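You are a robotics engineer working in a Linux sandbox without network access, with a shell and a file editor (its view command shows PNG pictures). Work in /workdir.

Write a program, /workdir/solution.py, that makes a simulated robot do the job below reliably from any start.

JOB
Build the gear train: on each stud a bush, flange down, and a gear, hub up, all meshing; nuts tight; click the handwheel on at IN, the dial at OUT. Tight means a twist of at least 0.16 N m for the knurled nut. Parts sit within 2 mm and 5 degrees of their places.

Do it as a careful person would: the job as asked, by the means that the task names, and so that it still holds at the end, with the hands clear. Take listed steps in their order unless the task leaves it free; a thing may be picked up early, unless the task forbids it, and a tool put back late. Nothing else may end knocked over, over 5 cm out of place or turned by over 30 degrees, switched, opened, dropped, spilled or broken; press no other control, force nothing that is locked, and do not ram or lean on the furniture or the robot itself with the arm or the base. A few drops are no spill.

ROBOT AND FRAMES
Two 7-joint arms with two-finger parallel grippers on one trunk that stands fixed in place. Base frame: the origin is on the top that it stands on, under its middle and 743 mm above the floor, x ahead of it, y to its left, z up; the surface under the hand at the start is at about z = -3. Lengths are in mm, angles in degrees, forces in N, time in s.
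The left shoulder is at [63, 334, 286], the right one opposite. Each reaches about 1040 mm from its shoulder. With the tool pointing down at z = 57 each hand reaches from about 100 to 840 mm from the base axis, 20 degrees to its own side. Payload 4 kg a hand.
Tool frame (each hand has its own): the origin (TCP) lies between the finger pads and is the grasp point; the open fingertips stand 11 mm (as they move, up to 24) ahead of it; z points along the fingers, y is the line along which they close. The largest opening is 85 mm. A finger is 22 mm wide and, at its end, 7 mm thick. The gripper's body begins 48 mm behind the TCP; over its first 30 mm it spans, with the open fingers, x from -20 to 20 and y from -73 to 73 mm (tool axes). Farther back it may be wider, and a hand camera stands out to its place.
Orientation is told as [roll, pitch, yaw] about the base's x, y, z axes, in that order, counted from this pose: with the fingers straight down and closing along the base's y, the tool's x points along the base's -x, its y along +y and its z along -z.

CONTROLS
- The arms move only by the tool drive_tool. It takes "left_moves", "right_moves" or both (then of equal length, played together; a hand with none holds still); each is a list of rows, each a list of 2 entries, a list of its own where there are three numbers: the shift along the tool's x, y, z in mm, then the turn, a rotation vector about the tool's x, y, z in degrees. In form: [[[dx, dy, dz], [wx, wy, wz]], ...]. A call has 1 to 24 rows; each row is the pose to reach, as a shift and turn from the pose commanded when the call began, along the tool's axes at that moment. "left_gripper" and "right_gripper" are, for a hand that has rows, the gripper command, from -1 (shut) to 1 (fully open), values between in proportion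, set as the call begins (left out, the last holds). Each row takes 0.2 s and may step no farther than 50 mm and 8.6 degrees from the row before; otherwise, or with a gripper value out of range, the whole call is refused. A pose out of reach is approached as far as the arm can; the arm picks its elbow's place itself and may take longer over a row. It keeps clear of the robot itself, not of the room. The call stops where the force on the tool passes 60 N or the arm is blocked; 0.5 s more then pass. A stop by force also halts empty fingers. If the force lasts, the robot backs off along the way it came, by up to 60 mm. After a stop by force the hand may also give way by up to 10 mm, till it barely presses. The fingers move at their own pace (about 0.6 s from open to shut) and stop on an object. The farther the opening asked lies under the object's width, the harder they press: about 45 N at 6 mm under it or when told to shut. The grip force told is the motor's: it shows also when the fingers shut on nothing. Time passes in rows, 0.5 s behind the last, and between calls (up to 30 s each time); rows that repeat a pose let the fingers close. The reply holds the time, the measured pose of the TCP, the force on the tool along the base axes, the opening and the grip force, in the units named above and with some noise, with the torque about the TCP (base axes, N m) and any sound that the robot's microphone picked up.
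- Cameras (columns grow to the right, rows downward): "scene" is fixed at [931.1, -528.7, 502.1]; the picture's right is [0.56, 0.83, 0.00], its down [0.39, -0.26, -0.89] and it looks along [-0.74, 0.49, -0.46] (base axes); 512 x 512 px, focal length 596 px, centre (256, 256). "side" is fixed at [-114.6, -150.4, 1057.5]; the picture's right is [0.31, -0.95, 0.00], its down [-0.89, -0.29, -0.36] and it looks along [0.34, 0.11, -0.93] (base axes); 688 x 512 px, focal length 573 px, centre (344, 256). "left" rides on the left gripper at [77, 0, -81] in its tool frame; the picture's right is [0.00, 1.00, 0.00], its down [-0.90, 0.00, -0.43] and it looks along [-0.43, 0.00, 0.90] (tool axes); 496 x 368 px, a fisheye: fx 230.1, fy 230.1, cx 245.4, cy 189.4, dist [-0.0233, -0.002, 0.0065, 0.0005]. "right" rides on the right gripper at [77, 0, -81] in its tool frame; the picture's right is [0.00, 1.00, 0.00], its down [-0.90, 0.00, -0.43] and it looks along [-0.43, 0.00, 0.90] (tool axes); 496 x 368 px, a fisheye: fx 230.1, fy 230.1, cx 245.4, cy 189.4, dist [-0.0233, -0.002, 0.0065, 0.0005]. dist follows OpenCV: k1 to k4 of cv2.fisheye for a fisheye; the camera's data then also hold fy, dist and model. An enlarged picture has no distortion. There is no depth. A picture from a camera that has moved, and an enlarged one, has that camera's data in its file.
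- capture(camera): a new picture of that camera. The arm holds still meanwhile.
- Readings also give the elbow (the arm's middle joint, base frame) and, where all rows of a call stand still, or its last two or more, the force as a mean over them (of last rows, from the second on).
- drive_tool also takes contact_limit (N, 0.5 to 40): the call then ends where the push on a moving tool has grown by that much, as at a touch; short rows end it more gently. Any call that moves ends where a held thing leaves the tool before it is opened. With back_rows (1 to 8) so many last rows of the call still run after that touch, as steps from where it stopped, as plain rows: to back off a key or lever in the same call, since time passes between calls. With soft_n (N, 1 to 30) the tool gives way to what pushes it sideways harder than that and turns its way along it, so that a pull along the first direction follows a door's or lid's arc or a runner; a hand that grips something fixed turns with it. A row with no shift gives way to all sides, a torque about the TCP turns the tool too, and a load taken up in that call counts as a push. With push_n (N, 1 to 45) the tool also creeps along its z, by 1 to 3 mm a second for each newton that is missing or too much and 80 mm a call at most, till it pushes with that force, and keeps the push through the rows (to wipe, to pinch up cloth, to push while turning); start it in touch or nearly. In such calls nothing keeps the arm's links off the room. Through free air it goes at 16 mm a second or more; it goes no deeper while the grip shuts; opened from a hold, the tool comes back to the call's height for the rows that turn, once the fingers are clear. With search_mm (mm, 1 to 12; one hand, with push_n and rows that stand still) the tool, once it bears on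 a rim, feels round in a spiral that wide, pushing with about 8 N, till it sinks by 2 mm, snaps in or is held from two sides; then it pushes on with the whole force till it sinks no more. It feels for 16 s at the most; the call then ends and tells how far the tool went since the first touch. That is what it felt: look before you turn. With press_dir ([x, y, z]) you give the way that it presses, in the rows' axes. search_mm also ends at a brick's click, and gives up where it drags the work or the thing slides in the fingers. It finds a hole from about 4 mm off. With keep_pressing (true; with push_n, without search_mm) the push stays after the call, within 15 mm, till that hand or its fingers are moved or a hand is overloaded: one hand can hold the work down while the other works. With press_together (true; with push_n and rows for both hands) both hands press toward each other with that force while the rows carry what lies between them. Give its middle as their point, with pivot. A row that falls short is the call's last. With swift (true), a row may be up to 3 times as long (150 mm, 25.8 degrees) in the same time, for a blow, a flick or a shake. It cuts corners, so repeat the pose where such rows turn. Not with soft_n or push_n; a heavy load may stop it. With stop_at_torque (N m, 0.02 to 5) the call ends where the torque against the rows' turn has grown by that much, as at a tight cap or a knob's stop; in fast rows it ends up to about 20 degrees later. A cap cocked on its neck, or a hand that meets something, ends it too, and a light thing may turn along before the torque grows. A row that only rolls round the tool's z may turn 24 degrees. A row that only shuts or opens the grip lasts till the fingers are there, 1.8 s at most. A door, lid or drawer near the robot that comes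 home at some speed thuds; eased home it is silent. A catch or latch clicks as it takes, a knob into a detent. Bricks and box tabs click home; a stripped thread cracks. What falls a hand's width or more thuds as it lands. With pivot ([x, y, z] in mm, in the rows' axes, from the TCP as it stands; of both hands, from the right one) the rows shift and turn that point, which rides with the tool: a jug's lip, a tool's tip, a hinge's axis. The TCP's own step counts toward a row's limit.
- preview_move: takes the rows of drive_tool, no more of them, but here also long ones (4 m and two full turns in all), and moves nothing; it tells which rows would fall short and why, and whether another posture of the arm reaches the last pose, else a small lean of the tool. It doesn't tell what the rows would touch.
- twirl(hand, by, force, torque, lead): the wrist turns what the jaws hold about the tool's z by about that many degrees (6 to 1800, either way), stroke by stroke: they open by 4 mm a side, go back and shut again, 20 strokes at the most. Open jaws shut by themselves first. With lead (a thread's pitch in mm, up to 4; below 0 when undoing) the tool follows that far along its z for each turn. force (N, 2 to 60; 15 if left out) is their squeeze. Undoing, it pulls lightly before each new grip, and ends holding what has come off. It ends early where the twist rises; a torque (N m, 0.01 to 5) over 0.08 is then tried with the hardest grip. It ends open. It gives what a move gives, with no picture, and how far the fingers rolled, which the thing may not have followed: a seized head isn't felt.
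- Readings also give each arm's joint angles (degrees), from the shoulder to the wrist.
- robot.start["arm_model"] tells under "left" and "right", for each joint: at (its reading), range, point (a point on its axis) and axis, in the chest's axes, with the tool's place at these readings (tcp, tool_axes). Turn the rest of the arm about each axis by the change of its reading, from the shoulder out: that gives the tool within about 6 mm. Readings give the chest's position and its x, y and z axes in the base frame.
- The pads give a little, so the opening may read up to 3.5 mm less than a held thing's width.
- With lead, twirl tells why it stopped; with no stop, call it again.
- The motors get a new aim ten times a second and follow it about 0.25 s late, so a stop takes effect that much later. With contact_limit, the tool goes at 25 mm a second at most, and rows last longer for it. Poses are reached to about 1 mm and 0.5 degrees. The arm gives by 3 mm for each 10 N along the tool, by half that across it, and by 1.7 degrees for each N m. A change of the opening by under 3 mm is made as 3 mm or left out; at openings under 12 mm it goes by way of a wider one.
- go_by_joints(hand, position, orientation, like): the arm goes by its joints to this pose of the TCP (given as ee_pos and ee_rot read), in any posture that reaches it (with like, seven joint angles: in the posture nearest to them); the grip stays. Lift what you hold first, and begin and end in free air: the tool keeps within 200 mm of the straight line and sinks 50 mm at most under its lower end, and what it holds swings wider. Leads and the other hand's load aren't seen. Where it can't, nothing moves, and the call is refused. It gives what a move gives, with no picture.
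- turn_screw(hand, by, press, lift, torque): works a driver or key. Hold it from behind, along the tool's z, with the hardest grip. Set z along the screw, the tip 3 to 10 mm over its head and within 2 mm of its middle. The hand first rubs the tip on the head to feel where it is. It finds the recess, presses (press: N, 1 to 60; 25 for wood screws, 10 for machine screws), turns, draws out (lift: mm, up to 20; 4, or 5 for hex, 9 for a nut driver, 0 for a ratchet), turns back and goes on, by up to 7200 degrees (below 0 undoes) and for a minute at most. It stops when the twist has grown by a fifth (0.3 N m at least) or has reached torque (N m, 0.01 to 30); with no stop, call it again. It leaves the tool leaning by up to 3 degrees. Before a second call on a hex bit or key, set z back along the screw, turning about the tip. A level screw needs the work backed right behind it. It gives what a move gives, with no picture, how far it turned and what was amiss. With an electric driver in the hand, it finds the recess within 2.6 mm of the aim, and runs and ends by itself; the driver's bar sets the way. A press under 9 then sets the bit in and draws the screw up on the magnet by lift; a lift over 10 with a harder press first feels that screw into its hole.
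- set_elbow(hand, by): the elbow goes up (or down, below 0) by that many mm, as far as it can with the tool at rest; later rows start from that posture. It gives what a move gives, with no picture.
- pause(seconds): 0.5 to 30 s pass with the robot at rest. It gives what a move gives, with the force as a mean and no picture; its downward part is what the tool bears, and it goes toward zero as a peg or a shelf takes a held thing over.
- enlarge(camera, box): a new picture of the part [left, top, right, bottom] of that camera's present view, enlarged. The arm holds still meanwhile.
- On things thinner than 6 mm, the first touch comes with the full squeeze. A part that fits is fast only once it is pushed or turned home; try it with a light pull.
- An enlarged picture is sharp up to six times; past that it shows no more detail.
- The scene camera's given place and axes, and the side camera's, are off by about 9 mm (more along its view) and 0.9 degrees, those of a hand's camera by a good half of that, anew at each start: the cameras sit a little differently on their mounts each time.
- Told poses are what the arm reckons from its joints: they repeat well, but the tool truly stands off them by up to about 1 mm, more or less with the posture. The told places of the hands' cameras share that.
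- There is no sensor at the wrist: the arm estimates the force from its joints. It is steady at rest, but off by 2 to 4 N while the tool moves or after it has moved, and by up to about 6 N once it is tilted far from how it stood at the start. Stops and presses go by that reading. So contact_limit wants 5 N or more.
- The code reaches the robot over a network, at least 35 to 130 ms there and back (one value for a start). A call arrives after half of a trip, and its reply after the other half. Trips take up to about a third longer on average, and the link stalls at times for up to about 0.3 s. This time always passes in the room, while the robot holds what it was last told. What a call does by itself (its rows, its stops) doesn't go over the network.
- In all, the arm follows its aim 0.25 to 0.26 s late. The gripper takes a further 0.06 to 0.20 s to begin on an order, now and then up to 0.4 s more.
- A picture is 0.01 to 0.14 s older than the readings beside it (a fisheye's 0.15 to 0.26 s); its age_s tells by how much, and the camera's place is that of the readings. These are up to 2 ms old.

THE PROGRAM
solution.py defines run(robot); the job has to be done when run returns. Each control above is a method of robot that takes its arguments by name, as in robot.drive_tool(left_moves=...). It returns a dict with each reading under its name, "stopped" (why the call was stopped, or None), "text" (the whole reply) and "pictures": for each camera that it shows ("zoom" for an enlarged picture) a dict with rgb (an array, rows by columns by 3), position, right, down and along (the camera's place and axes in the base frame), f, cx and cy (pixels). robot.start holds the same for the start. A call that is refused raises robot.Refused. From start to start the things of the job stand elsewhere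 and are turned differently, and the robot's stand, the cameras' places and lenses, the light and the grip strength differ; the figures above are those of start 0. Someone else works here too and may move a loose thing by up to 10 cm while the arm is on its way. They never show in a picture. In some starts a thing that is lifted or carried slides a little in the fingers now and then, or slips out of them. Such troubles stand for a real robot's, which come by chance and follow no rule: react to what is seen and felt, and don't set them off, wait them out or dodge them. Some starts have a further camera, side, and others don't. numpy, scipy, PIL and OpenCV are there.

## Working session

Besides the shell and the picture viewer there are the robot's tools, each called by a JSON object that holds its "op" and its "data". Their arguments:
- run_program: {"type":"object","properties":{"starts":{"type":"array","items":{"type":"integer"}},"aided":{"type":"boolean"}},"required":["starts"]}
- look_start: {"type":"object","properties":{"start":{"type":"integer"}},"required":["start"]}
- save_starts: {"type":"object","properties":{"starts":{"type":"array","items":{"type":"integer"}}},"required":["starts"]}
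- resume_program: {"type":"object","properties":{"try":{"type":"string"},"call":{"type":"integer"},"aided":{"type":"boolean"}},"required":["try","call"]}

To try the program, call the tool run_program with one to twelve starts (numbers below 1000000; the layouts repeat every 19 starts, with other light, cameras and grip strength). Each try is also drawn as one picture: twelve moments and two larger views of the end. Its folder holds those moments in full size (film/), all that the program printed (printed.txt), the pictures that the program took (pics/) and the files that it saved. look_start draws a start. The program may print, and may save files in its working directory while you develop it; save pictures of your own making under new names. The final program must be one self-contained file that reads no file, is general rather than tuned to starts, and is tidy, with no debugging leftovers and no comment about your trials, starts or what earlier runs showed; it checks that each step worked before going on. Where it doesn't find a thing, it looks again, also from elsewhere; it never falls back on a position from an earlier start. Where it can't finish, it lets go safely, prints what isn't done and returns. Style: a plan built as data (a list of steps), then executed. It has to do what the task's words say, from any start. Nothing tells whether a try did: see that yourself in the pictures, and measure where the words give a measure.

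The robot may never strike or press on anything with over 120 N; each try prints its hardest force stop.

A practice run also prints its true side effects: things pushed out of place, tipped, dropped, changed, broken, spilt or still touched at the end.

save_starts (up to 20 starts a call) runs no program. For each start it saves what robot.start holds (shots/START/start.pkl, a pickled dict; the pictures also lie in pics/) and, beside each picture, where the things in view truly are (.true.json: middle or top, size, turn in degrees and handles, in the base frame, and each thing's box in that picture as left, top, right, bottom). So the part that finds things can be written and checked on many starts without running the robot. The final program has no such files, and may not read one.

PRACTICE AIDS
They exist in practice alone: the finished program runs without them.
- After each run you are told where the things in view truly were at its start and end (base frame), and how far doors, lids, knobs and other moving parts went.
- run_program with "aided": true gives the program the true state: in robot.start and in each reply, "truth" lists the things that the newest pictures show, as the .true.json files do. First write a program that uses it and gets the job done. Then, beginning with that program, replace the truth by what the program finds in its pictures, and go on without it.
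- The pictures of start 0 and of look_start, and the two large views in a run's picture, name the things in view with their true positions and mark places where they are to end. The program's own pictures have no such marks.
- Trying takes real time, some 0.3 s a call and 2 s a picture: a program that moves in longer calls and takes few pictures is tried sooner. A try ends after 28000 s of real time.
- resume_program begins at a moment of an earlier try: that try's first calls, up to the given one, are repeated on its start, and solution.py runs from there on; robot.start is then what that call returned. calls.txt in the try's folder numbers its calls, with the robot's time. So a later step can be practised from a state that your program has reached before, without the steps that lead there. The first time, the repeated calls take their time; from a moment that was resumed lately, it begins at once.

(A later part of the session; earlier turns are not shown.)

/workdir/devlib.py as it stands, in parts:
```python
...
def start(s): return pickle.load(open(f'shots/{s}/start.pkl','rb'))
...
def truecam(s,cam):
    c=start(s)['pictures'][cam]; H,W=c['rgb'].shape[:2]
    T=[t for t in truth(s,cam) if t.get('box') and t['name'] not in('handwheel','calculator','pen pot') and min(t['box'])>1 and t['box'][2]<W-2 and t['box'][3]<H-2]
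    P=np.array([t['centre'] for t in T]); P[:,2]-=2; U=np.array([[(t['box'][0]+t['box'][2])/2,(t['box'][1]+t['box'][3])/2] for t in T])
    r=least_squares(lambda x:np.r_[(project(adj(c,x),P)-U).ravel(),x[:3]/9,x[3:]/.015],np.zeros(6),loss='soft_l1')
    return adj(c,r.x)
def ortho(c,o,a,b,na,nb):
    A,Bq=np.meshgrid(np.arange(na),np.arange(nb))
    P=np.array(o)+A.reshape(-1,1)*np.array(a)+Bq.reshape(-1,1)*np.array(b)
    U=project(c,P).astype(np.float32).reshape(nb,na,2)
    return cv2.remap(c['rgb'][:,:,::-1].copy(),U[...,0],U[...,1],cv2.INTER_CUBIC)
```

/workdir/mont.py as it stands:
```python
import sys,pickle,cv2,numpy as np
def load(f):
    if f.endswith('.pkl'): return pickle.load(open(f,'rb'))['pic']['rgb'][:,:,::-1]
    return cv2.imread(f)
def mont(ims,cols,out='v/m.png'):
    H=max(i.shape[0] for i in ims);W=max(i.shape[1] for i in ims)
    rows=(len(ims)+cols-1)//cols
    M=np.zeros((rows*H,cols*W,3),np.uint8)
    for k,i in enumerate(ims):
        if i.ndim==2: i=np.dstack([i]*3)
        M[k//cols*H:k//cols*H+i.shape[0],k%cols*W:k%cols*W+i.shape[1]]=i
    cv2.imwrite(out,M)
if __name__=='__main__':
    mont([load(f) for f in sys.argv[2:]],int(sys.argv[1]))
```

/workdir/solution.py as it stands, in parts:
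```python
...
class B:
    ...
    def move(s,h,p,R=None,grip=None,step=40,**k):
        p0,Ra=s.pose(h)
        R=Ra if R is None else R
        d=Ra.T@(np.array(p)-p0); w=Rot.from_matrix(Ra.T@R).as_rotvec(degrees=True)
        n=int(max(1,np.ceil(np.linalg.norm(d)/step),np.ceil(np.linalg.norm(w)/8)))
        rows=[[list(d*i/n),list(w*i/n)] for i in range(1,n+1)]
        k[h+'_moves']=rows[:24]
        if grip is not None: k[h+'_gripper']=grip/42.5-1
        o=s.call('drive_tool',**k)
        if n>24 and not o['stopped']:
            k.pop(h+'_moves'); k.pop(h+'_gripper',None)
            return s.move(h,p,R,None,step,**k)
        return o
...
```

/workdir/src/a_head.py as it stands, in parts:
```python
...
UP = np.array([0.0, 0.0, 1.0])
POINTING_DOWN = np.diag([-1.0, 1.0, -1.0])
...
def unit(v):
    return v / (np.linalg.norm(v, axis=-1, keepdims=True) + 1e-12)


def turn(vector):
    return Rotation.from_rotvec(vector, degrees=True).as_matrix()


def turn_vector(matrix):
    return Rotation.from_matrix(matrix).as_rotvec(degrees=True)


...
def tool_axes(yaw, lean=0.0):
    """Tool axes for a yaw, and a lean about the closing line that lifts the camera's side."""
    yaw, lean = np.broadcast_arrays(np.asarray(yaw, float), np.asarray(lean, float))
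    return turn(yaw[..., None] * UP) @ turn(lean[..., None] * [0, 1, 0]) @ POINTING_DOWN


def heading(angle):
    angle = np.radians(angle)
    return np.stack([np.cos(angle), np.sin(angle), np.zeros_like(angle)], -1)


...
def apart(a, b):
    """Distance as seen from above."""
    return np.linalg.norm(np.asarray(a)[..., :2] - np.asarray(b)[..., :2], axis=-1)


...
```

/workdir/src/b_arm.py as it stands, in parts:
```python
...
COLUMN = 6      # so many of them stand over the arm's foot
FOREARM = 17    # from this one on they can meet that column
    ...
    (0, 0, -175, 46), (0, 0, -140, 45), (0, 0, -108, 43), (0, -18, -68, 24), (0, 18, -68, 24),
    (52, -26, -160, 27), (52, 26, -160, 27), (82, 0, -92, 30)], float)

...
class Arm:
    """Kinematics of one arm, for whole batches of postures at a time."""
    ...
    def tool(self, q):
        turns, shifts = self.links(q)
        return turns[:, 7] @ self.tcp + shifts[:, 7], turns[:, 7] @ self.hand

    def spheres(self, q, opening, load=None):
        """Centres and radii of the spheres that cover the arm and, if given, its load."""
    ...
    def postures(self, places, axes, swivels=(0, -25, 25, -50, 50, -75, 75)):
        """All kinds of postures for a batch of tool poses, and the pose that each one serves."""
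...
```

View /workdir/v/m.png

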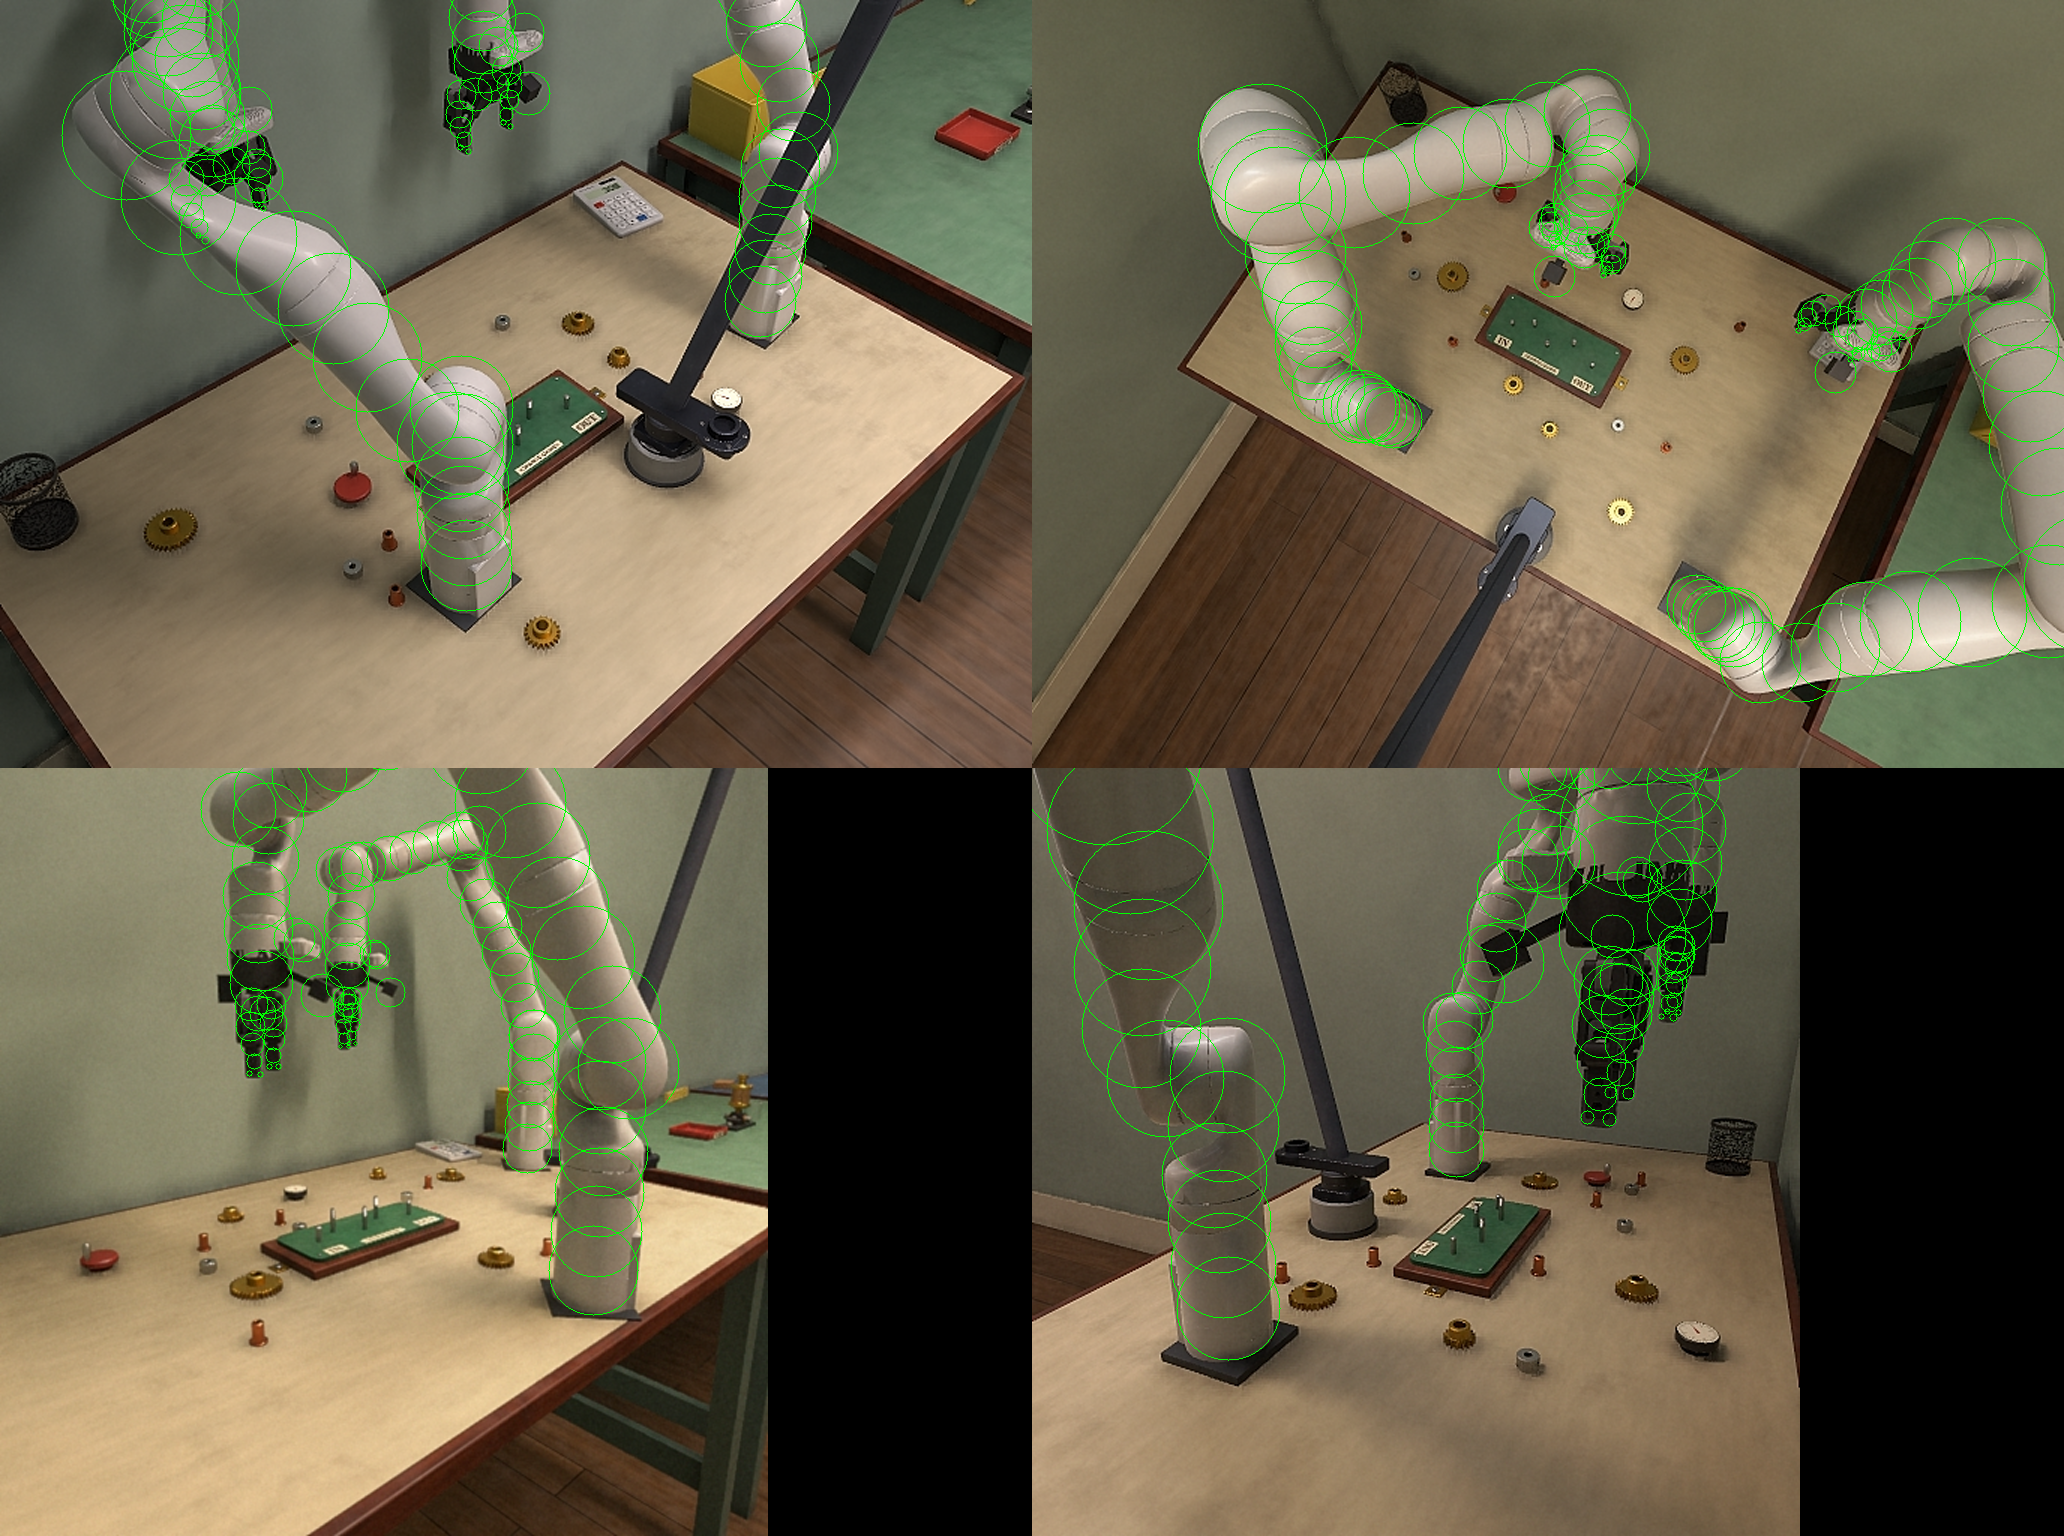

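```bash
cd /workdir; sed -i 's/(52, -26, -160, 27), (52, 26, -160, 27), (82, 0, -92, 30)\]/(52, -26, -160, 27), (52, 26, -160, 27), (84, 0, -96, 27), (-40, 0, -115, 24)]/' src/b_arm.py; python3 - <<'E'
from devlib import *
L=lambda n:pickle.load(open(f'runs/003_start4/{n}.pkl','rb'))['pic']
def ray(c,u): 
    d=c['along']+c['right']*(u[0]-c['cx'])/c['f']+c['down']*(u[1]-c['cy'])/c['f']; return d/np.linalg.norm(d)
c=L('board')
ims=[]
im=ortho(c,[240,180,16],[0.4,0,0],[0,-0.4,0],1000,500)
for x in range(0,1000,50): cv2.line(im,(x,0),(x,10),(0,255,255),1); cv2.putText(im,str(int(240+x*.4)),(x,22),0,.4,(255,255,255))
for x in range(0,500,50): cv2.line(im,(0,x),(10,x),(0,255,255),1); cv2.putText(im,str(int(180-x*.4)),(12,x),0,.4,(255,255,255))
ims.append(im)
ims.append(ortho(truecam(4,'side'),[240,180,16],[0.4,0,0],[0,-0.4,0],1000,500))
mont(ims,1)
E
```

```text
(no output)
```

View /workdir/v/m.png

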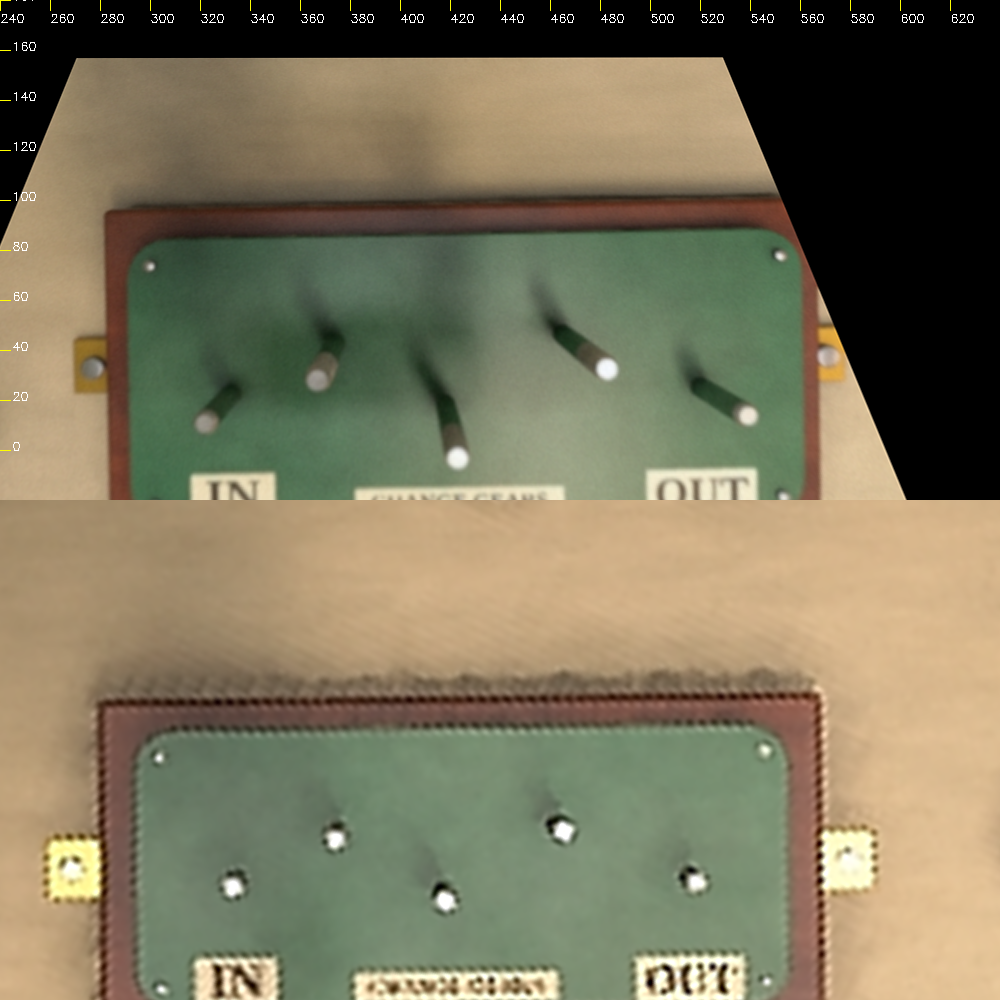

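```bash
cd /workdir; cat > src/d_view.py <<'E'
# ---------------------------------------------------------------- pictures

class View:
    """A picture and its camera. The mount is a shift and a turn that correct the told place."""

    def __init__(self, picture, mount=None):
        self.rgb = np.asarray(picture["rgb"], np.float32)
        self.size = np.array(self.rgb.shape[1::-1])
        self.f = np.array([picture["f"], picture.get("fy", picture["f"])])
        self.centre = np.array([picture["cx"], picture["cy"]])
        self.lens = np.r_[1, picture["dist"]][::-1] if picture.get("model") == "fisheye" else None
        told = np.column_stack([picture["right"], picture["down"], picture["along"]])
        self.told = np.array(picture["position"], float), Rotation.from_matrix(told).as_matrix()
        self.remount(np.zeros(6) if mount is None else mount)

    def remount(self, mount):
        self.place = self.told[0] + self.told[1] @ mount[:3]
        self.axes = self.told[1] @ turn(mount[3:6])
        return self

    def pixels(self, points):
        local = (np.asarray(points, float) - self.place) @ self.axes
        if self.lens is None:
            return self.centre + self.f * local[..., :2] / np.maximum(local[..., 2:], 1e-3)
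        angle = np.arctan2(np.hypot(local[..., :1], local[..., 1:2]), local[..., 2:])
        return self.centre + self.f * unit(local[..., :2]) * angle * np.polyval(self.lens, angle ** 2)

    def shows(self, points, border=0):
        pixels = self.pixels(points)
        inside = ((pixels >= border) & (pixels < self.size - 1 - border)).all(-1)
        return inside & (unit(points - self.place) @ self.axes[:, 2] > 0.5)

    def colours(self, points):
        return sample(self.rgb, self.pixels(points))


def sample(image, pixels):
    """The image's values at an array of pixel places."""
    flat = np.asarray(pixels, np.float32).reshape(-1, np.atleast_2d(pixels).shape[-2], 2)
    values = cv2.remap(image, flat, None, cv2.INTER_LINEAR, borderMode=cv2.BORDER_REPLICATE)
    return values.reshape(pixels.shape[:-1] + image.shape[2:])


def level_grid(centre, reach, step):
    """Points on a level square about the centre; x grows along a row, y along a column."""
    line = np.arange(-round(reach / step), round(reach / step) + 1) * step
    x, y = np.meshgrid(line, line)
    return np.asarray(centre, float) + np.dstack([x, y, np.zeros_like(x)])


def tint(rgb, a, b):
    """How much colour channel a outweighs channel b, from -1 to 1."""
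    return (rgb[..., a] - rgb[..., b]) / (rgb[..., a] + rgb[..., b] + 10)


def peak(values):
    return np.unravel_index(np.argmax(values), values.shape)


E
cat > src/e_board.py <<'E'
# ---------------------------------------------------------------- finding the board

PLATE_HALF, PLINTH_HALF, PLATE_HEIGHT = np.array([130, 55]), np.array([144, 69]), 22.0
LABELS = [((-90, -43), (16, 10)), ((0, -47), (41, 6)), ((91, -43), (22, 10))]


def board_pattern(yaw, step):
    """How green and how bright the board is, seen from above, with IN to OUT along the yaw."""
    xy = (level_grid([0, 0, 0], 185, step) @ turn(yaw * UP))[..., :2]
    plate, plinth, around = ((np.abs(xy) < half).all(-1)
                             for half in (PLATE_HALF, PLINTH_HALF, PLINTH_HALF + 20))
    labels = np.any([(np.abs(xy - middle) < half).all(-1) for middle, half in LABELS], 0)
    green = np.select([labels, plate, plinth, around], [0, 1, -1, -0.7])
    bright = 4 * (labels - plate * labels.sum() / plate.sum())
    return np.float32(np.dstack([green, bright]) / np.abs(green).sum())


def board_scores(view, grid, seen, yaws):
    """How well the board fits the picture for each yaw and each point of the grid."""
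    rgb = view.colours(grid)
    green, light = tint(rgb, 1, 0), np.log(rgb.sum(-1) + 10)
    lit = seen & (light >= np.percentile(light[seen], 60))
    marks = np.dstack([np.tanh((green - np.median(green[lit]) - 0.09) / 0.04),
                       np.clip(2 * (light - np.median(light[lit])) + 0.7, -1, 1)])
    marks = np.float32(marks * seen[..., None])
    step = apart(grid[0, 0], grid[0, 1])
    return np.array([sum(cv2.filter2D(marks[..., i], -1, pattern[..., i], borderType=cv2.BORDER_CONSTANT)
                         for i in range(2)) for pattern in (board_pattern(yaw, step) for yaw in yaws)])


E
cat src/a_head.py src/b_arm.py src/d_view.py src/e_board.py > lib_t.py
cat > t_board.py <<'E'
from devlib import *
from lib_t import *
import time
def hidden(eye,pts,C,r):
    d=pts-eye;L=np.linalg.norm(d,axis=-1,keepdims=True);d=d/L
    c=C-eye;k=np.linalg.norm(c,axis=1)>r+3;c=c[k];r=r[k]
    t=d@c.T
    return ((t>0)&(t<L)&((c*c).sum(1)-t*t<r*r)).any(-1)
res={};ims=[]
for s in range(76):
    d=start(s);t=time.time()
    S=[Arm(h,d['arm_model'][h],d['chest position']).spheres(np.array(d[h+'_joint angles']),85) for h in('left','right')]
    C=np.vstack([x[0][0] for x in S]);r=np.hstack([x[1] for x in S])
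    grid=level_grid([350,0,18],500,5);yaws=np.arange(0,360,5.)
    sc={}
    for cam,p in d['pictures'].items():
        v=View(p);seen=v.shows(grid)&~hidden(v.place,grid,C,r*.85)
        sc[cam]=board_scores(v,grid,seen,yaws)
    o=[]
    for use in (list(sc),[c for c in sc if c!='side']):
        tot=sum(np.maximum(ndimage.maximum_filter(sc[c],(1,5,5)),0)**2+0.3*np.maximum(sc[c],0)**2 for c in use)
        k=peak(tot); o.append((grid[k[1:]][:2].tolist(),yaws[k[0]].item(),round(float(tot[k]),2),round(float(tot[(k[0]+36)%72].max()),2)))
    k=peak(sc['side']);res[s]=(grid[k[1:]],yaws[k[0]])
    if o[1][2]<1.25*o[1][3] or abs(o[0][1]-o[1][1])>5 or o[1][2]<1: print(s,o,{c:round(float(x.max()),2) for c,x in sc.items()},round(time.time()-t,1))
    if s<19:
        u=heading(yaws[k[0]]);w=np.cross(UP,u)
        ims.append(ortho(d['pictures']['side'],grid[k[1:]]-170*u+85*w,u,-w,340,170))
pickle.dump(res,open('boards.pkl','wb'));mont(ims,5)
print(sorted({(int(round(p[0],-1)),int(round(p[1],-1)),int(y)) for p,y in res.values()}))
E
python3 t_board.py
```

```text
27 [([245.0, 20.0], 355.0, 3.0, 1.84), ([270.0, 15.0], 0.0, 2.03, 1.29)] {'scene': 1.06, 'right': 0.48, 'left': 0.61, 'side': 1.07} 1.6
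[(0, -400, 240), (160, 30, 275), (160, 40, 275), (160, 110, 265), (160, 120, 265), (160, 140, 265), (180, 30, 275), (200, 20, 270), (220, 0, 270), (220, 20, 270), (220, 20, 355), (220, 40, 0), (230, -80, 270), (230, 20, 270), (230, 30, 355), (240, -70, 270), (240, 20, 355), (240, 40, 220), (240, 100, 270), (250, -40, 320), (250, 180, 270), (260, -40, 320), (260, -30, 320), (260, 50, 275), (260, 60, 275), (260, 170, 270), (270, 10, 185), (280, 10, 185), (290, 20, 355), (290, 130, 275), (300, -140, 310), (300, -130, 310), (300, -120, 310), (300, -100, 320), (300, -80, 320), (300, 80, 230), (300, 120, 275), (310, -140, 315), (320, -140, 310), (320, -130, 310), (320, 120, 275), (340, 80, 265), (340, 100, 265), (340, 180, 265), (340, 200, 270), (350, 100, 265), (350, 140, 270), (350, 140, 275), (350, 180, 270), (360, 140, 230), (360, 140, 270), (360, 150, 230), (360, 160, 225), (360, 160, 230), (360, 180, 230), (360, 180, 265), (360, 180, 270), (370, 160, 230), (380, -200, 310), (380, 0, 0), (380, 20, 185), (400, 10, 0), (400, 20, 0), (400, 20, 185), (420, 40, 0), (440, 40, 0), (500, 50, 5), (500, 60, 5)]
```

View /workdir/v/m.png

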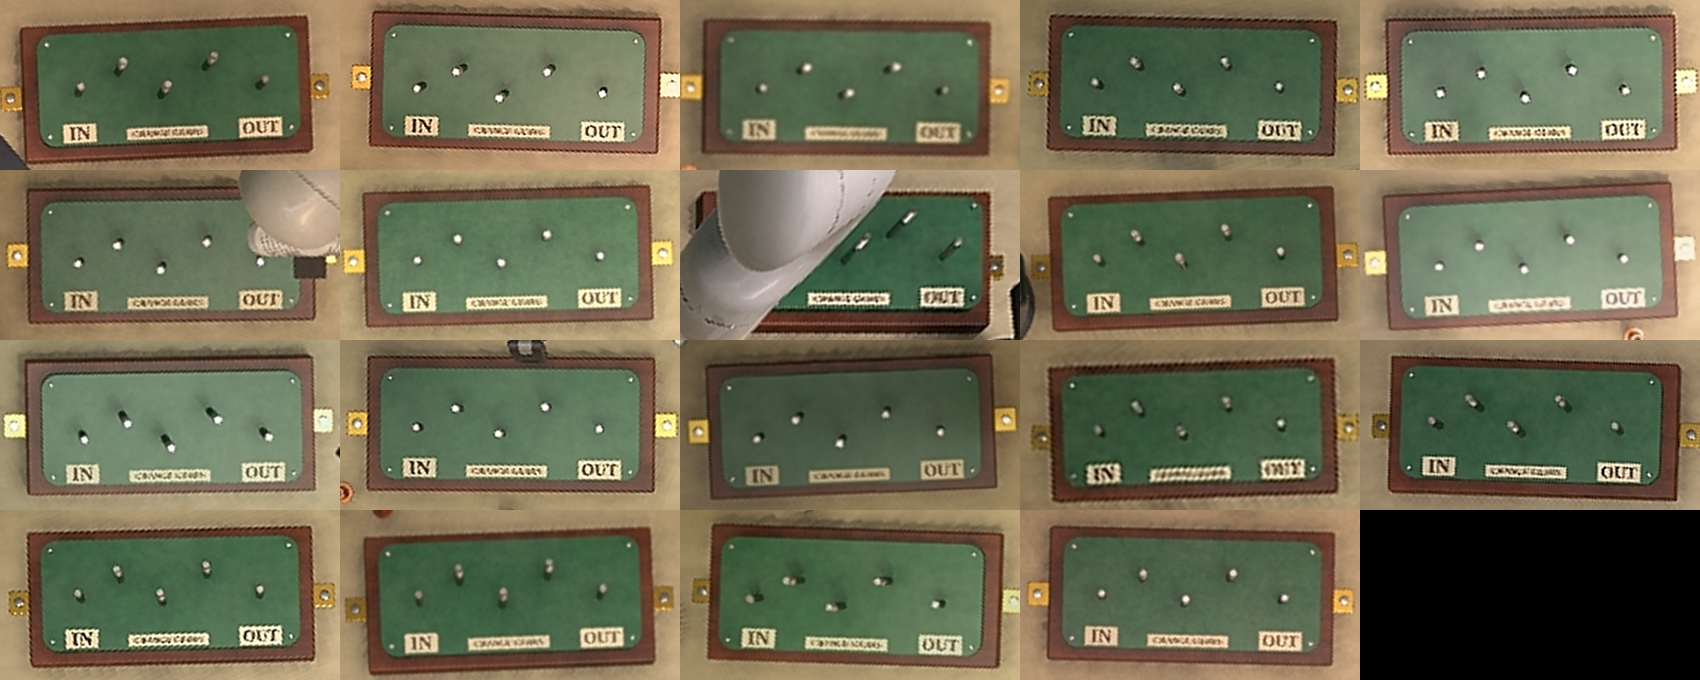

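```bash
cd /workdir; cat > src/c_room.py <<'E'
# ---------------------------------------------------------------- obstacles and paths

@dataclass
class Solid:
    """A box whose edges along its third axis are rounded; fully rounded, it is a cylinder."""
    centre: tuple
    half: tuple
    rounding: float = 0.0
    axes: np.ndarray = field(default_factory=lambda: np.eye(3))

    def distance(self, points):
        over = np.abs((points - self.centre) @ self.axes) - self.half
        flat = self.corner(over[..., 0] + self.rounding, over[..., 1] + self.rounding)
        return self.corner(flat - self.rounding, over[..., 2])

    @staticmethod
    def corner(a, b):
        return np.hypot(np.maximum(a, 0), np.maximum(b, 0)) + np.minimum(np.maximum(a, b), 0)


# The robot's mast (foot, neck, plate, boss, pole, head) and the plates under its arms.
TRUNK = [Solid((0, 0, 20), (53, 53, 30), 53), Solid((0, 0, 65), (40, 40, 22), 40),
         Solid((-18, 0, 98), (97, 34, 16), 12), Solid((-76, 0, 104), (39, 39, 22), 39),
         Solid((-78, 0, 420), (20, 20, 325), 20, turn([0, -14.2, 0])),
         Solid((-135, 0, 790), (70, 75, 100), 20),
         Solid((60, 330, -3), (52, 52, 6)), Solid((60, -330, -3), (52, 52, 6))]


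def sphere_gaps(centres, radii, others, other_radii):
    """For each posture of a batch, the least gap between two sets of spheres."""
    squares = (np.sum(centres ** 2, -1)[..., None] + np.sum(others ** 2, -1)[..., None, :]
               - 2 * centres @ np.swapaxes(others, -1, -2))
    return (np.sqrt(np.maximum(squares, 0)) - radii[:, None] - other_radii).min((-2, -1))


def between(a, b, step=2.5):
    return np.linspace(a, b, int(np.abs(b - a).max() / step) + 2)


def find_path(arm, start, goal, gaps, rng, wanted=25.0):
    """Joint waypoints from start to goal along which gaps(postures) stays wide enough."""
    ends = np.array([start, goal])
    at_ends = gaps(ends)

    def free(q):
        away = np.linalg.norm(q[:, None] - ends, axis=-1)
        return gaps(q) > np.minimum((at_ends - 2 + 0.25 * away).min(1), wanted)

    def grow(tree, aim):
        nodes, parents = tree
        near = int(np.argmin(np.linalg.norm(np.array(nodes) - aim, axis=1)))
        steps = between(nodes[near], aim)[1:]
        clear = free(steps)
        count = len(steps) if clear.all() else int(np.argmin(clear) * 0.8)
        if count:
            nodes.append(steps[count - 1])
            parents.append(near)
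        return count > 0, clear.all()

    def branch(tree):
        chain = [len(tree[0]) - 1]
        while chain[-1]:
            chain.append(tree[1][chain[-1]])
        return [tree[0][i] for i in chain]

    if free(between(start, goal)).all():
        return [start, goal]
    trees = ([start], [0]), ([goal], [0])
    for attempt in range(700):
        own, other = trees[attempt % 2], trees[1 - attempt % 2]
        aim = start + rng.random(7) * (goal - start) + rng.normal(0, 12 + attempt / 10, 7)
        if grow(own, np.clip(aim, arm.low + 5, arm.high - 5))[0] and grow(other, own[0][-1])[1]:
            break
    else:
        return None
    path = branch(trees[0])[::-1] + branch(trees[1])[1:]
    for _ in range(60):
        i, j = np.sort(rng.integers(0, len(path) - 1, 2))
        a, b = (path[k] + rng.random() * (path[k + 1] - path[k]) for k in (i, j))
        if i < j and free(between(a, b)).all():
            path = path[:i + 1] + [a, b] + path[j + 1:]
    short = [0]
    while short[-1] < len(path) - 1:
        short.append(next(j for j in range(len(path) - 1, short[-1], -1)
                          if j == short[-1] + 1 or free(between(path[short[-1]], path[j])).all()))
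    return [path[i] for i in short]


def gentle_legs(arm, a, b):
    """Splits a joint move till the tool neither swings wide nor sinks on any leg."""
    places = arm.tool(np.linspace(a, b, 15))[0]
    swing = np.linalg.norm(places - np.linspace(places[0], places[-1], 15), axis=1).max()
    if swing < 170 and places[:, 2].min() > places[[0, -1], 2].min() - 35:
        return [b]
    return gentle_legs(arm, a, (a + b) / 2) + gentle_legs(arm, (a + b) / 2, b)


E
cat > src/x_exp1.py <<'E'
import pickle,time
def run(robot):
    np.set_printoptions(precision=1,suppress=True,linewidth=200)
    S=dict(robot.start); rng=np.random.default_rng(0)
    arms={h:Arm(h,S['arm_model'][h],S['chest position']) for h in('left','right')}
    def call(n,**k):
        t=time.time();c=S['clock']
        o=getattr(robot,n)(**k); S.update(o); S['dt']=(round(time.time()-t,2),round(S['clock']-c,1)); return o
    J=lambda h:np.array(S[h+'_joint angles'])
    def pose(h): return np.array(S[h+'_ee_pos']),Rotation.from_euler('xyz',S[h+'_ee_rot'],degrees=True).as_matrix()@POINTING_DOWN
    def gaps(h,q):
        o='left' if h=='right' else 'right'
        C,r=arms[h].spheres(q,85);O,ro=arms[o].spheres(J(o),85)
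        g=[sphere_gaps(C,r,O,ro),sphere_gaps(C[:,FOREARM:],r[FOREARM:],C[:,:COLUMN],r[:COLUMN]),(C[:,COLUMN:,2]-r[COLUMN:]-70).min(1)]
        g+=[(s.distance(C[:,COLUMN:])-r[COLUMN:]).min(1) for s in TRUNK]
        return np.min(g,0)
    def go(h,p,R,sw=None):
        A=arms[h];Q,i=A.postures(np.array([p],float),R[None],*([sw] if sw else []))
        Q=Q[gaps(h,Q)>5]; q=Q[np.argmin(np.linalg.norm(Q-J(h),axis=1))]
        path=find_path(A,J(h),q,lambda x:gaps(h,x),rng)
        for a,b in zip(path,path[1:]):
            for w in gentle_legs(A,a,b):
                pp,RR=A.tool(w)
                o=call('go_by_joints',hand=h,position=pp[0].tolist(),orientation=Rotation.from_matrix(RR[0]@POINTING_DOWN).as_euler('xyz',degrees=True).tolist(),like=w.tolist())
                print('go',h,o['stopped'],S['dt'],w,J(h)-w,pose(h)[0]-pp[0],turn_vector(pose(h)[1]@RR[0].T))
    n=[0]
    def save(name,pic,h,**k):
        pickle.dump(dict(pic=dict(pic),pose=pose(h),q=J(h),**k),open(f'{h}_{name}.pkl','wb'))
    def zoom(h,P,mm,name):
        v=View(S['full']);u=v.pixels(P)
        half=max(42,int(mm*230/np.linalg.norm(P-v.place)))
        if not v.shows(P,10): return
        try: o=call('enlarge',camera=h,box=[int(u[0]-half),int(u[1]-half),int(u[0]+half),int(u[1]+half)])
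        except robot.Refused as e: print(e);return
        save(name,o['pictures']['zoom'],h,P=P)
    def cap(h,name):
        S['full']=call('capture',camera=h)['pictures'][h];save(name,S['full'],h)
    c=np.array([425,34,20.])
    studs=np.array([(333,26,45),(374,45,57),(418,21,57),(465,48,57),(517,28,45)],float)
    go('right',[300,-600,400],tool_axes(0))
    print(S['text'])
    for h in('left','right'):
        for k,(yaw,lean,dist) in enumerate([(90,25,170),(90,0,170),(-90,0,170),(-90,25,170),(0,0,220),(180,0,220),(90,55,170),(-90,0,300)]):
            R=tool_axes(yaw,lean); p=c+[0,0,30]-R@(np.array([77,0,-81])+dist*np.array([-.43,0,.9]))+[0,0,10]
            try: go(h,p,R)
            except Exception as e: print('fail',repr(e)); continue
            cap(h,f'c{k}_full')
            for j,s in enumerate(studs): zoom(h,s,20,f'c{k}_s{j}')
        go(h,c+[0,0,200],tool_axes(0),(-50,))
        for d in ([0,0,50],[0,0,50],[0.5,0,0],[0.5,0,0],[0,0.3,0],[0,0.3,0],[-0.3,0,0],[0,0,0],[0,0,0],[0,0,-50]):
            p0,q0=pose(h)[0],J(h)
            call('drive_tool',**{h+'_moves':[[(np.array(d)*f).tolist(),[0,0,0]] for f in (.25,.5,.75,1)]})
            print(d,S['dt'],pose(h)[0]-p0,J(h)-q0)
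        if h=='left': go('left',[300,500,400],tool_axes(0))
E
cat src/a_head.py src/b_arm.py src/c_room.py src/d_view.py src/x_exp1.py > solution.py
```

```text
(no output)
```

{"op": "run_program", "data": {"starts": [4], "aided": true}}

```text
start 4: the program crashed; ended at 82 s after 72 calls; force stops 0; side effects: none; picture: runs/006_start4/film.png
truly, at the start (base frame, mm): gear bush middle [104.0, -71.0, 10.0], turned 124.0 degrees; smallest train gear middle [803.0, 107.0, 8.0], turned -35.0 degrees; gear bush middle [162.0, -105.0, 10.0], turned -139.0 degrees; large train gear middle [677.0, 42.0, 8.0], turned -101.0 degrees; gear bush middle [317.0, -99.0, 10.0], turned 94.0 degrees; small train gear middle [196.0, 11.0, 8.0], turned -32.0 degrees; gear bush middle [750.0, 235.0, 10.0], turned 1.0 degrees; largest train gear middle [312.0, 245.0, 8.0], turned -92.0 degrees; gear bush middle [551.0, -133.0, 10.0], turned -71.0 degrees; medium train gear middle [531.0, 215.0, 8.0], turned -29.0 degrees; knurled nut middle [441.0, 196.0, 6.0], turned 141.0 degrees; knurled nut middle [675.0, 135.0, 6.0], turned -14.0 degrees; knurled nut middle [432.0, -105.0, 6.0], turned 17.0 degrees; handwheel middle [160.0, 157.0, 19.0], turned -60.0 degrees; dial middle [663.0, 264.0, 8.0], turned -81.0 degrees
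truly, at the end (base frame, mm): gear bush middle [104.0, -71.0, 10.0], turned 124.0 degrees; smallest train gear middle [803.0, 107.0, 8.0], turned -35.0 degrees; gear bush middle [162.0, -105.0, 10.0], turned -139.0 degrees; large train gear middle [677.0, 42.0, 8.0], turned -101.0 degrees; gear bush middle [317.0, -99.0, 10.0], turned 94.0 degrees; small train gear middle [196.0, 11.0, 8.0], turned -32.0 degrees; gear bush middle [750.0, 235.0, 10.0], turned 1.0 degrees; largest train gear middle [312.0, 245.0, 8.0], turned -92.0 degrees; gear bush middle [551.0, -133.0, 10.0], turned -71.0 degrees; medium train gear middle [531.0, 215.0, 8.0], turned -29.0 degrees; knurled nut middle [441.0, 196.0, 6.0], turned 141.0 degrees; knurled nut middle [675.0, 135.0, 6.0], turned -14.0 degrees; knurled nut middle [432.0, -105.0, 6.0], turned 17.0 degrees; handwheel middle [160.0, 157.0, 19.0], turned -60.0 degrees; dial middle [663.0, 264.0, 8.0], turned -81.0 degrees
(0.74, 1.4) [ -0.4   0.6 -49.9] [ 0.7  2.8  3.4  4.9  3.1  6.4 -2.5]
[0, 0, 50] (0.91, 1.5) [  0.1  -0.4 -50.5] [ 1.1  3.8  3.4  3.6  4.4  5.5 -3.2]
[0.5, 0, 0] (0.77, 1.3) [0.2 0.1 0.5] [-0.1  0.  -0.1  0.   0.   0.   0. ]
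[0.5, 0, 0] (0.72, 1.4) [-1.2 -0.1  0.2] [ 0.1 -0.1  0.   0.2  0.   0.1 -0.1]
[0, 0.3, 0] (0.72, 1.5) [0. 0. 0.] [0. 0. 0. 0. 0. 0. 0.]
[0, 0.3, 0] (0.85, 1.4) [-0.2  1.1 -0.5] [-0.2 -0.1  0.   0.2  0.   0.1  0. ]
[-0.3, 0, 0] (0.73, 1.4) [0. 0. 0.] [ 0.   0.1  0.  -0.1  0.   0.   0. ]
[0, 0, 0] (0.73, 1.4) [ 0.  -0.1  0.1] [ 0.  -0.1  0.   0.   0.   0.   0. ]
[0, 0, 0] (0.72, 1.4) [ 0.   0.1 -0.1] [0. 0. 0. 0. 0. 0. 0.]
[0, 0, -50] (0.96, 1.5) [ 0.4 -0.6 50.3] [-1.1 -3.4 -3.7 -3.8 -4.1 -5.9  3. ]
go left stopped (left hand): the arm was blocked (upper arm on something outside); the commanded pose is now the measured one (1.53, 2.9) [ -93.6   42.7 -121.3   90.9 -141.9 -110.   -21.1] [ 81.2   2.1  48.1   1.6   4.6  34.2 -46.2] [ 153.9 -387.9 -190.1] [-1.1  0.8  0.3]
fail ValueError('attempt to get argmin of an empty sequence')
fail ValueError('attempt to get argmin of an empty sequence')
fail ValueError('attempt to get argmin of an empty sequence')
fail ValueError('attempt to get argmin of an empty sequence')
fail ValueError('attempt to get argmin of an empty sequence')
fail ValueError('attempt to get argmin of an empty sequence')
fail ValueError('attempt to get argmin of an empty sequence')
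fail ValueError('attempt to get argmin of an empty sequence')
Traceback (most recent call last):
  File "solution.py", line 400, in run
    go(h,c+[0,0,200],tool_axes(0),(-50,))
    ~~^^^^^^^^^^^^^^^^^^^^^^^^^^^^^^^^^^^
  File "solution.py", line 370, in go
    Q=Q[gaps(h,Q)>5]; q=Q[np.argmin(np.linalg.norm(Q-J(h),axis=1))]
                          ~~~~~~~~~^^^^^^^^^^^^^^^^^^^^^^^^^^^^^^^
ValueError: attempt to get argmin of an empty sequence
```

```bash
cd /workdir; head -42 runs/006_start4/printed.txt | grep -v "^left_\|^right_\|chest" | cut -c1-200
```

```text
go right None (2.55, 5.0) [ 12.5  19.3  25.1  84.8  89.7 -10.2 101.3] [ 0.4 -0.   0.4  0.1 -1.3  0.2  0.8] [-0.  -0.   0.2] [ 0.4 -0.2 -0.2]
go right None (2.6, 5.1) [ 12.9  13.4  79.3  84.2 166.8 -93.1  65.3] [-0.  -0.4 -0.4  0.2  0.3  0.2 -0.4] [-0.5 -0.4 -0.2] [-0.  -0.2 -0.1]
clock: 10.1
go left None (2.1, 3.9) [ 19.6  28.3   0.  115.  -42.9  35.8 105.6] [-1.3  0.2 -1.5  0.   0.6 -0.4 -0.4] [-0.1  0.4  0.1] [-0.2  0.1 -0. ]
go left None (1.76, 4.2) [38.5 32.3  0.  97.2 -0.  50.5 51.5] [-0.2  0.1 -0.5 -0.1  0.5  0.1 -0.4] [-0.2 -0.4 -0.3] [ 0.1 -0.  -0.1]
go left None (4.36, 9.2) [  65.2   37.2   40.7   97.3  -28.3   56.3 -104.1] [ 0.2 -0.1  0.1  0.   0.3 -0.1 -0.1] [0.2 0.2 0.4] [ 0.2 -0.2 -0.1]
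go left None (1.18, 2.9) [  78.4   59.7   59.7   73.   -27.    83.7 -113.9] [-0.5 -0.6 -1.6 -0.2  1.2 -0.2 -1.1] [-0.3 -0.3  0.2] [0.1 0.  0. ]
go left None (1.82, 4.0) [  85.5   61.1   96.1   97.7  -60.6   91.6 -165.9] [-0.   1.7  2.1  0.3 -1.5  1.8  1.3] [-0.1  0.6  0.1] [-0.1 -0.2 -0. ]
go left None (4.04, 8.9) [ 63.8  34.8  42.   91.5 -25.2  63.6 -15.4] [-1.  -0.4 -1.7 -0.2  1.1 -0.2 -1. ] [ 0.2 -0.2  0.4] [0.1 0.  0. ]
go left stopped (left hand): the arm was blocked (upper arm on something outside); the commanded pose is now the measured one (1.49, 3.5) [ 96.3 -23.5  71.8 107.7  15.5  44.   13. ] [-7.5 13.2 -6.5 -3
go left stopped (left hand): the arm was blocked (upper arm on something outside); the commanded pose is now the measured one (0.7, 1.2) [129.9 -81.4 103.2 124.1  55.1  24.5  42.5] [-40.3  71.1 -36.8 
go left None (2.85, 6.2) [ 80.7  39.6  81.9  93.6 -39.6  82.  -84.7] [-0.5 -1.5 -2.3  0.1  1.5 -1.5 -1.5] [ 0.5 -0.3 -0.5] [-0.1 -0.1  0.1]
go left None (2.82, 5.7) [ 40.3  42.2   3.1  90.7 -86.7   0.4 -81.7] [-1.3  0.1 -2.1 -0.1  2.2 -1.2 -1.1] [ 0.2 -0.1 -0.2] [ 0.1 -0.1 -0.2]
go left None (2.8, 4.8) [   0.5   46.3  -73.4   87.6 -135.2  -79.8  -77.2] [ 0.   0.8 -0.9 -0.3  0.7 -0.8 -0.5] [ 0.3 -0.3 -0.1] [ 0.1  0.2 -0. ]
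[0, 0, 50] (0.74, 1.4) [ -0.4   0.6 -49.9] [ 0.7  2.8  3.4  4.9  3.1  6.4 -2.5]
[0, 0, 50] (0.91, 1.5) [  0.1  -0.4 -50.5] [ 1.1  3.8  3.4  3.6  4.4  5.5 -3.2]
[0.5, 0, 0] (0.77, 1.3) [0.2 0.1 0.5] [-0.1  0.  -0.1  0.   0.   0.   0. ]
[0.5, 0, 0] (0.72, 1.4) [-1.2 -0.1  0.2] [ 0.1 -0.1  0.   0.2  0.   0.1 -0.1]
[0, 0.3, 0] (0.72, 1.5) [0. 0. 0.] [0. 0. 0. 0. 0. 0. 0.]
[0, 0.3, 0] (0.85, 1.4) [-0.2  1.1 -0.5] [-0.2 -0.1  0.   0.2  0.   0.1  0. ]
[-0.3, 0, 0] (0.73, 1.4) [0. 0. 0.] [ 0.   0.1  0.  -0.1  0.   0.   0. ]
[0, 0, 0] (0.73, 1.4) [ 0.  -0.1  0.1] [ 0.  -0.1  0.   0.   0.   0.   0. ]
[0, 0, 0] (0.72, 1.4) [ 0.   0.1 -0.1] [0. 0. 0. 0. 0. 0. 0.]
[0, 0, -50] (0.96, 1.5) [ 0.4 -0.6 50.3] [-1.1 -3.4 -3.7 -3.8 -4.1 -5.9  3. ]
```

View /workdir/runs/006_start4/film.png

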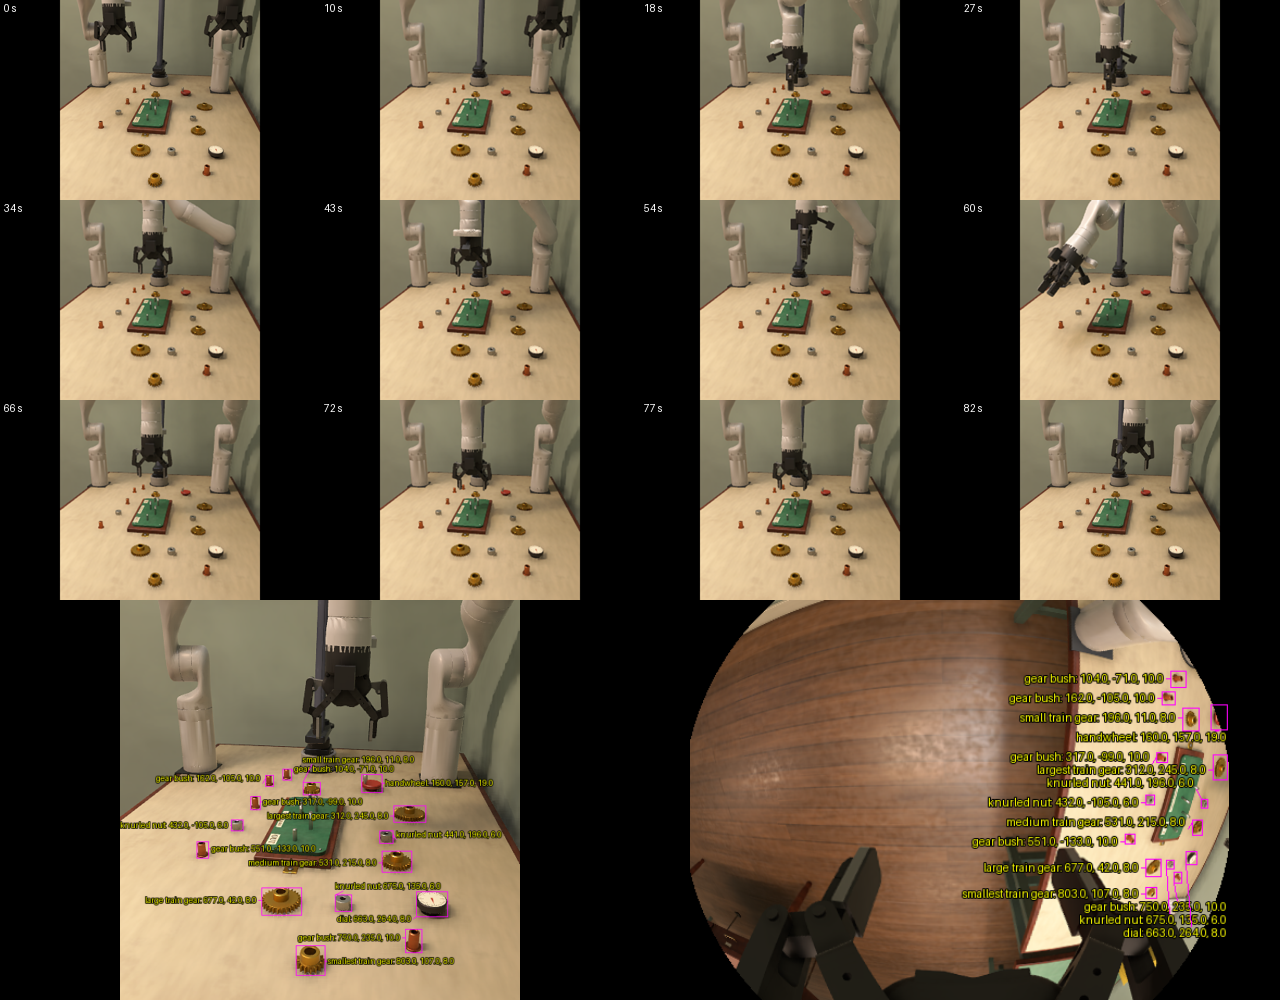

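```bash
cd /workdir; cat src/a_head.py src/b_arm.py src/c_room.py src/d_view.py src/e_board.py > lib_t.py; python3 - <<'E'
from devlib import *
from lib_t import *
import glob
d=start(4);A=Arm('left',d['arm_model']['left'],d['chest position'])
for q in ([88.8,-10.3,65.3,104,15,44,13],[-12.4,44.8,-73.2,92.5,-137,-76,-67]):
    C,r=A.spheres(np.array(q),85);k=np.argmax(C[0,:,1]+r);print(k,C[0,k],C[0,k,1]+r[k])
F=sorted(glob.glob('runs/006_start4/left_c?_s?.pkl'))
print(len(F))
mont([cv2.resize(pickle.load(open(f,'rb'))['pic']['rgb'][98:398,98:398,::-1],(190,190),interpolation=cv2.INTER_AREA) for f in F],10)
E
```

```text
13 [ 79.20679801 425.57916248 696.29537049] 481.57916247965903
13 [360.65991171 414.68230288 569.48872757] 470.68230287582526
40
```

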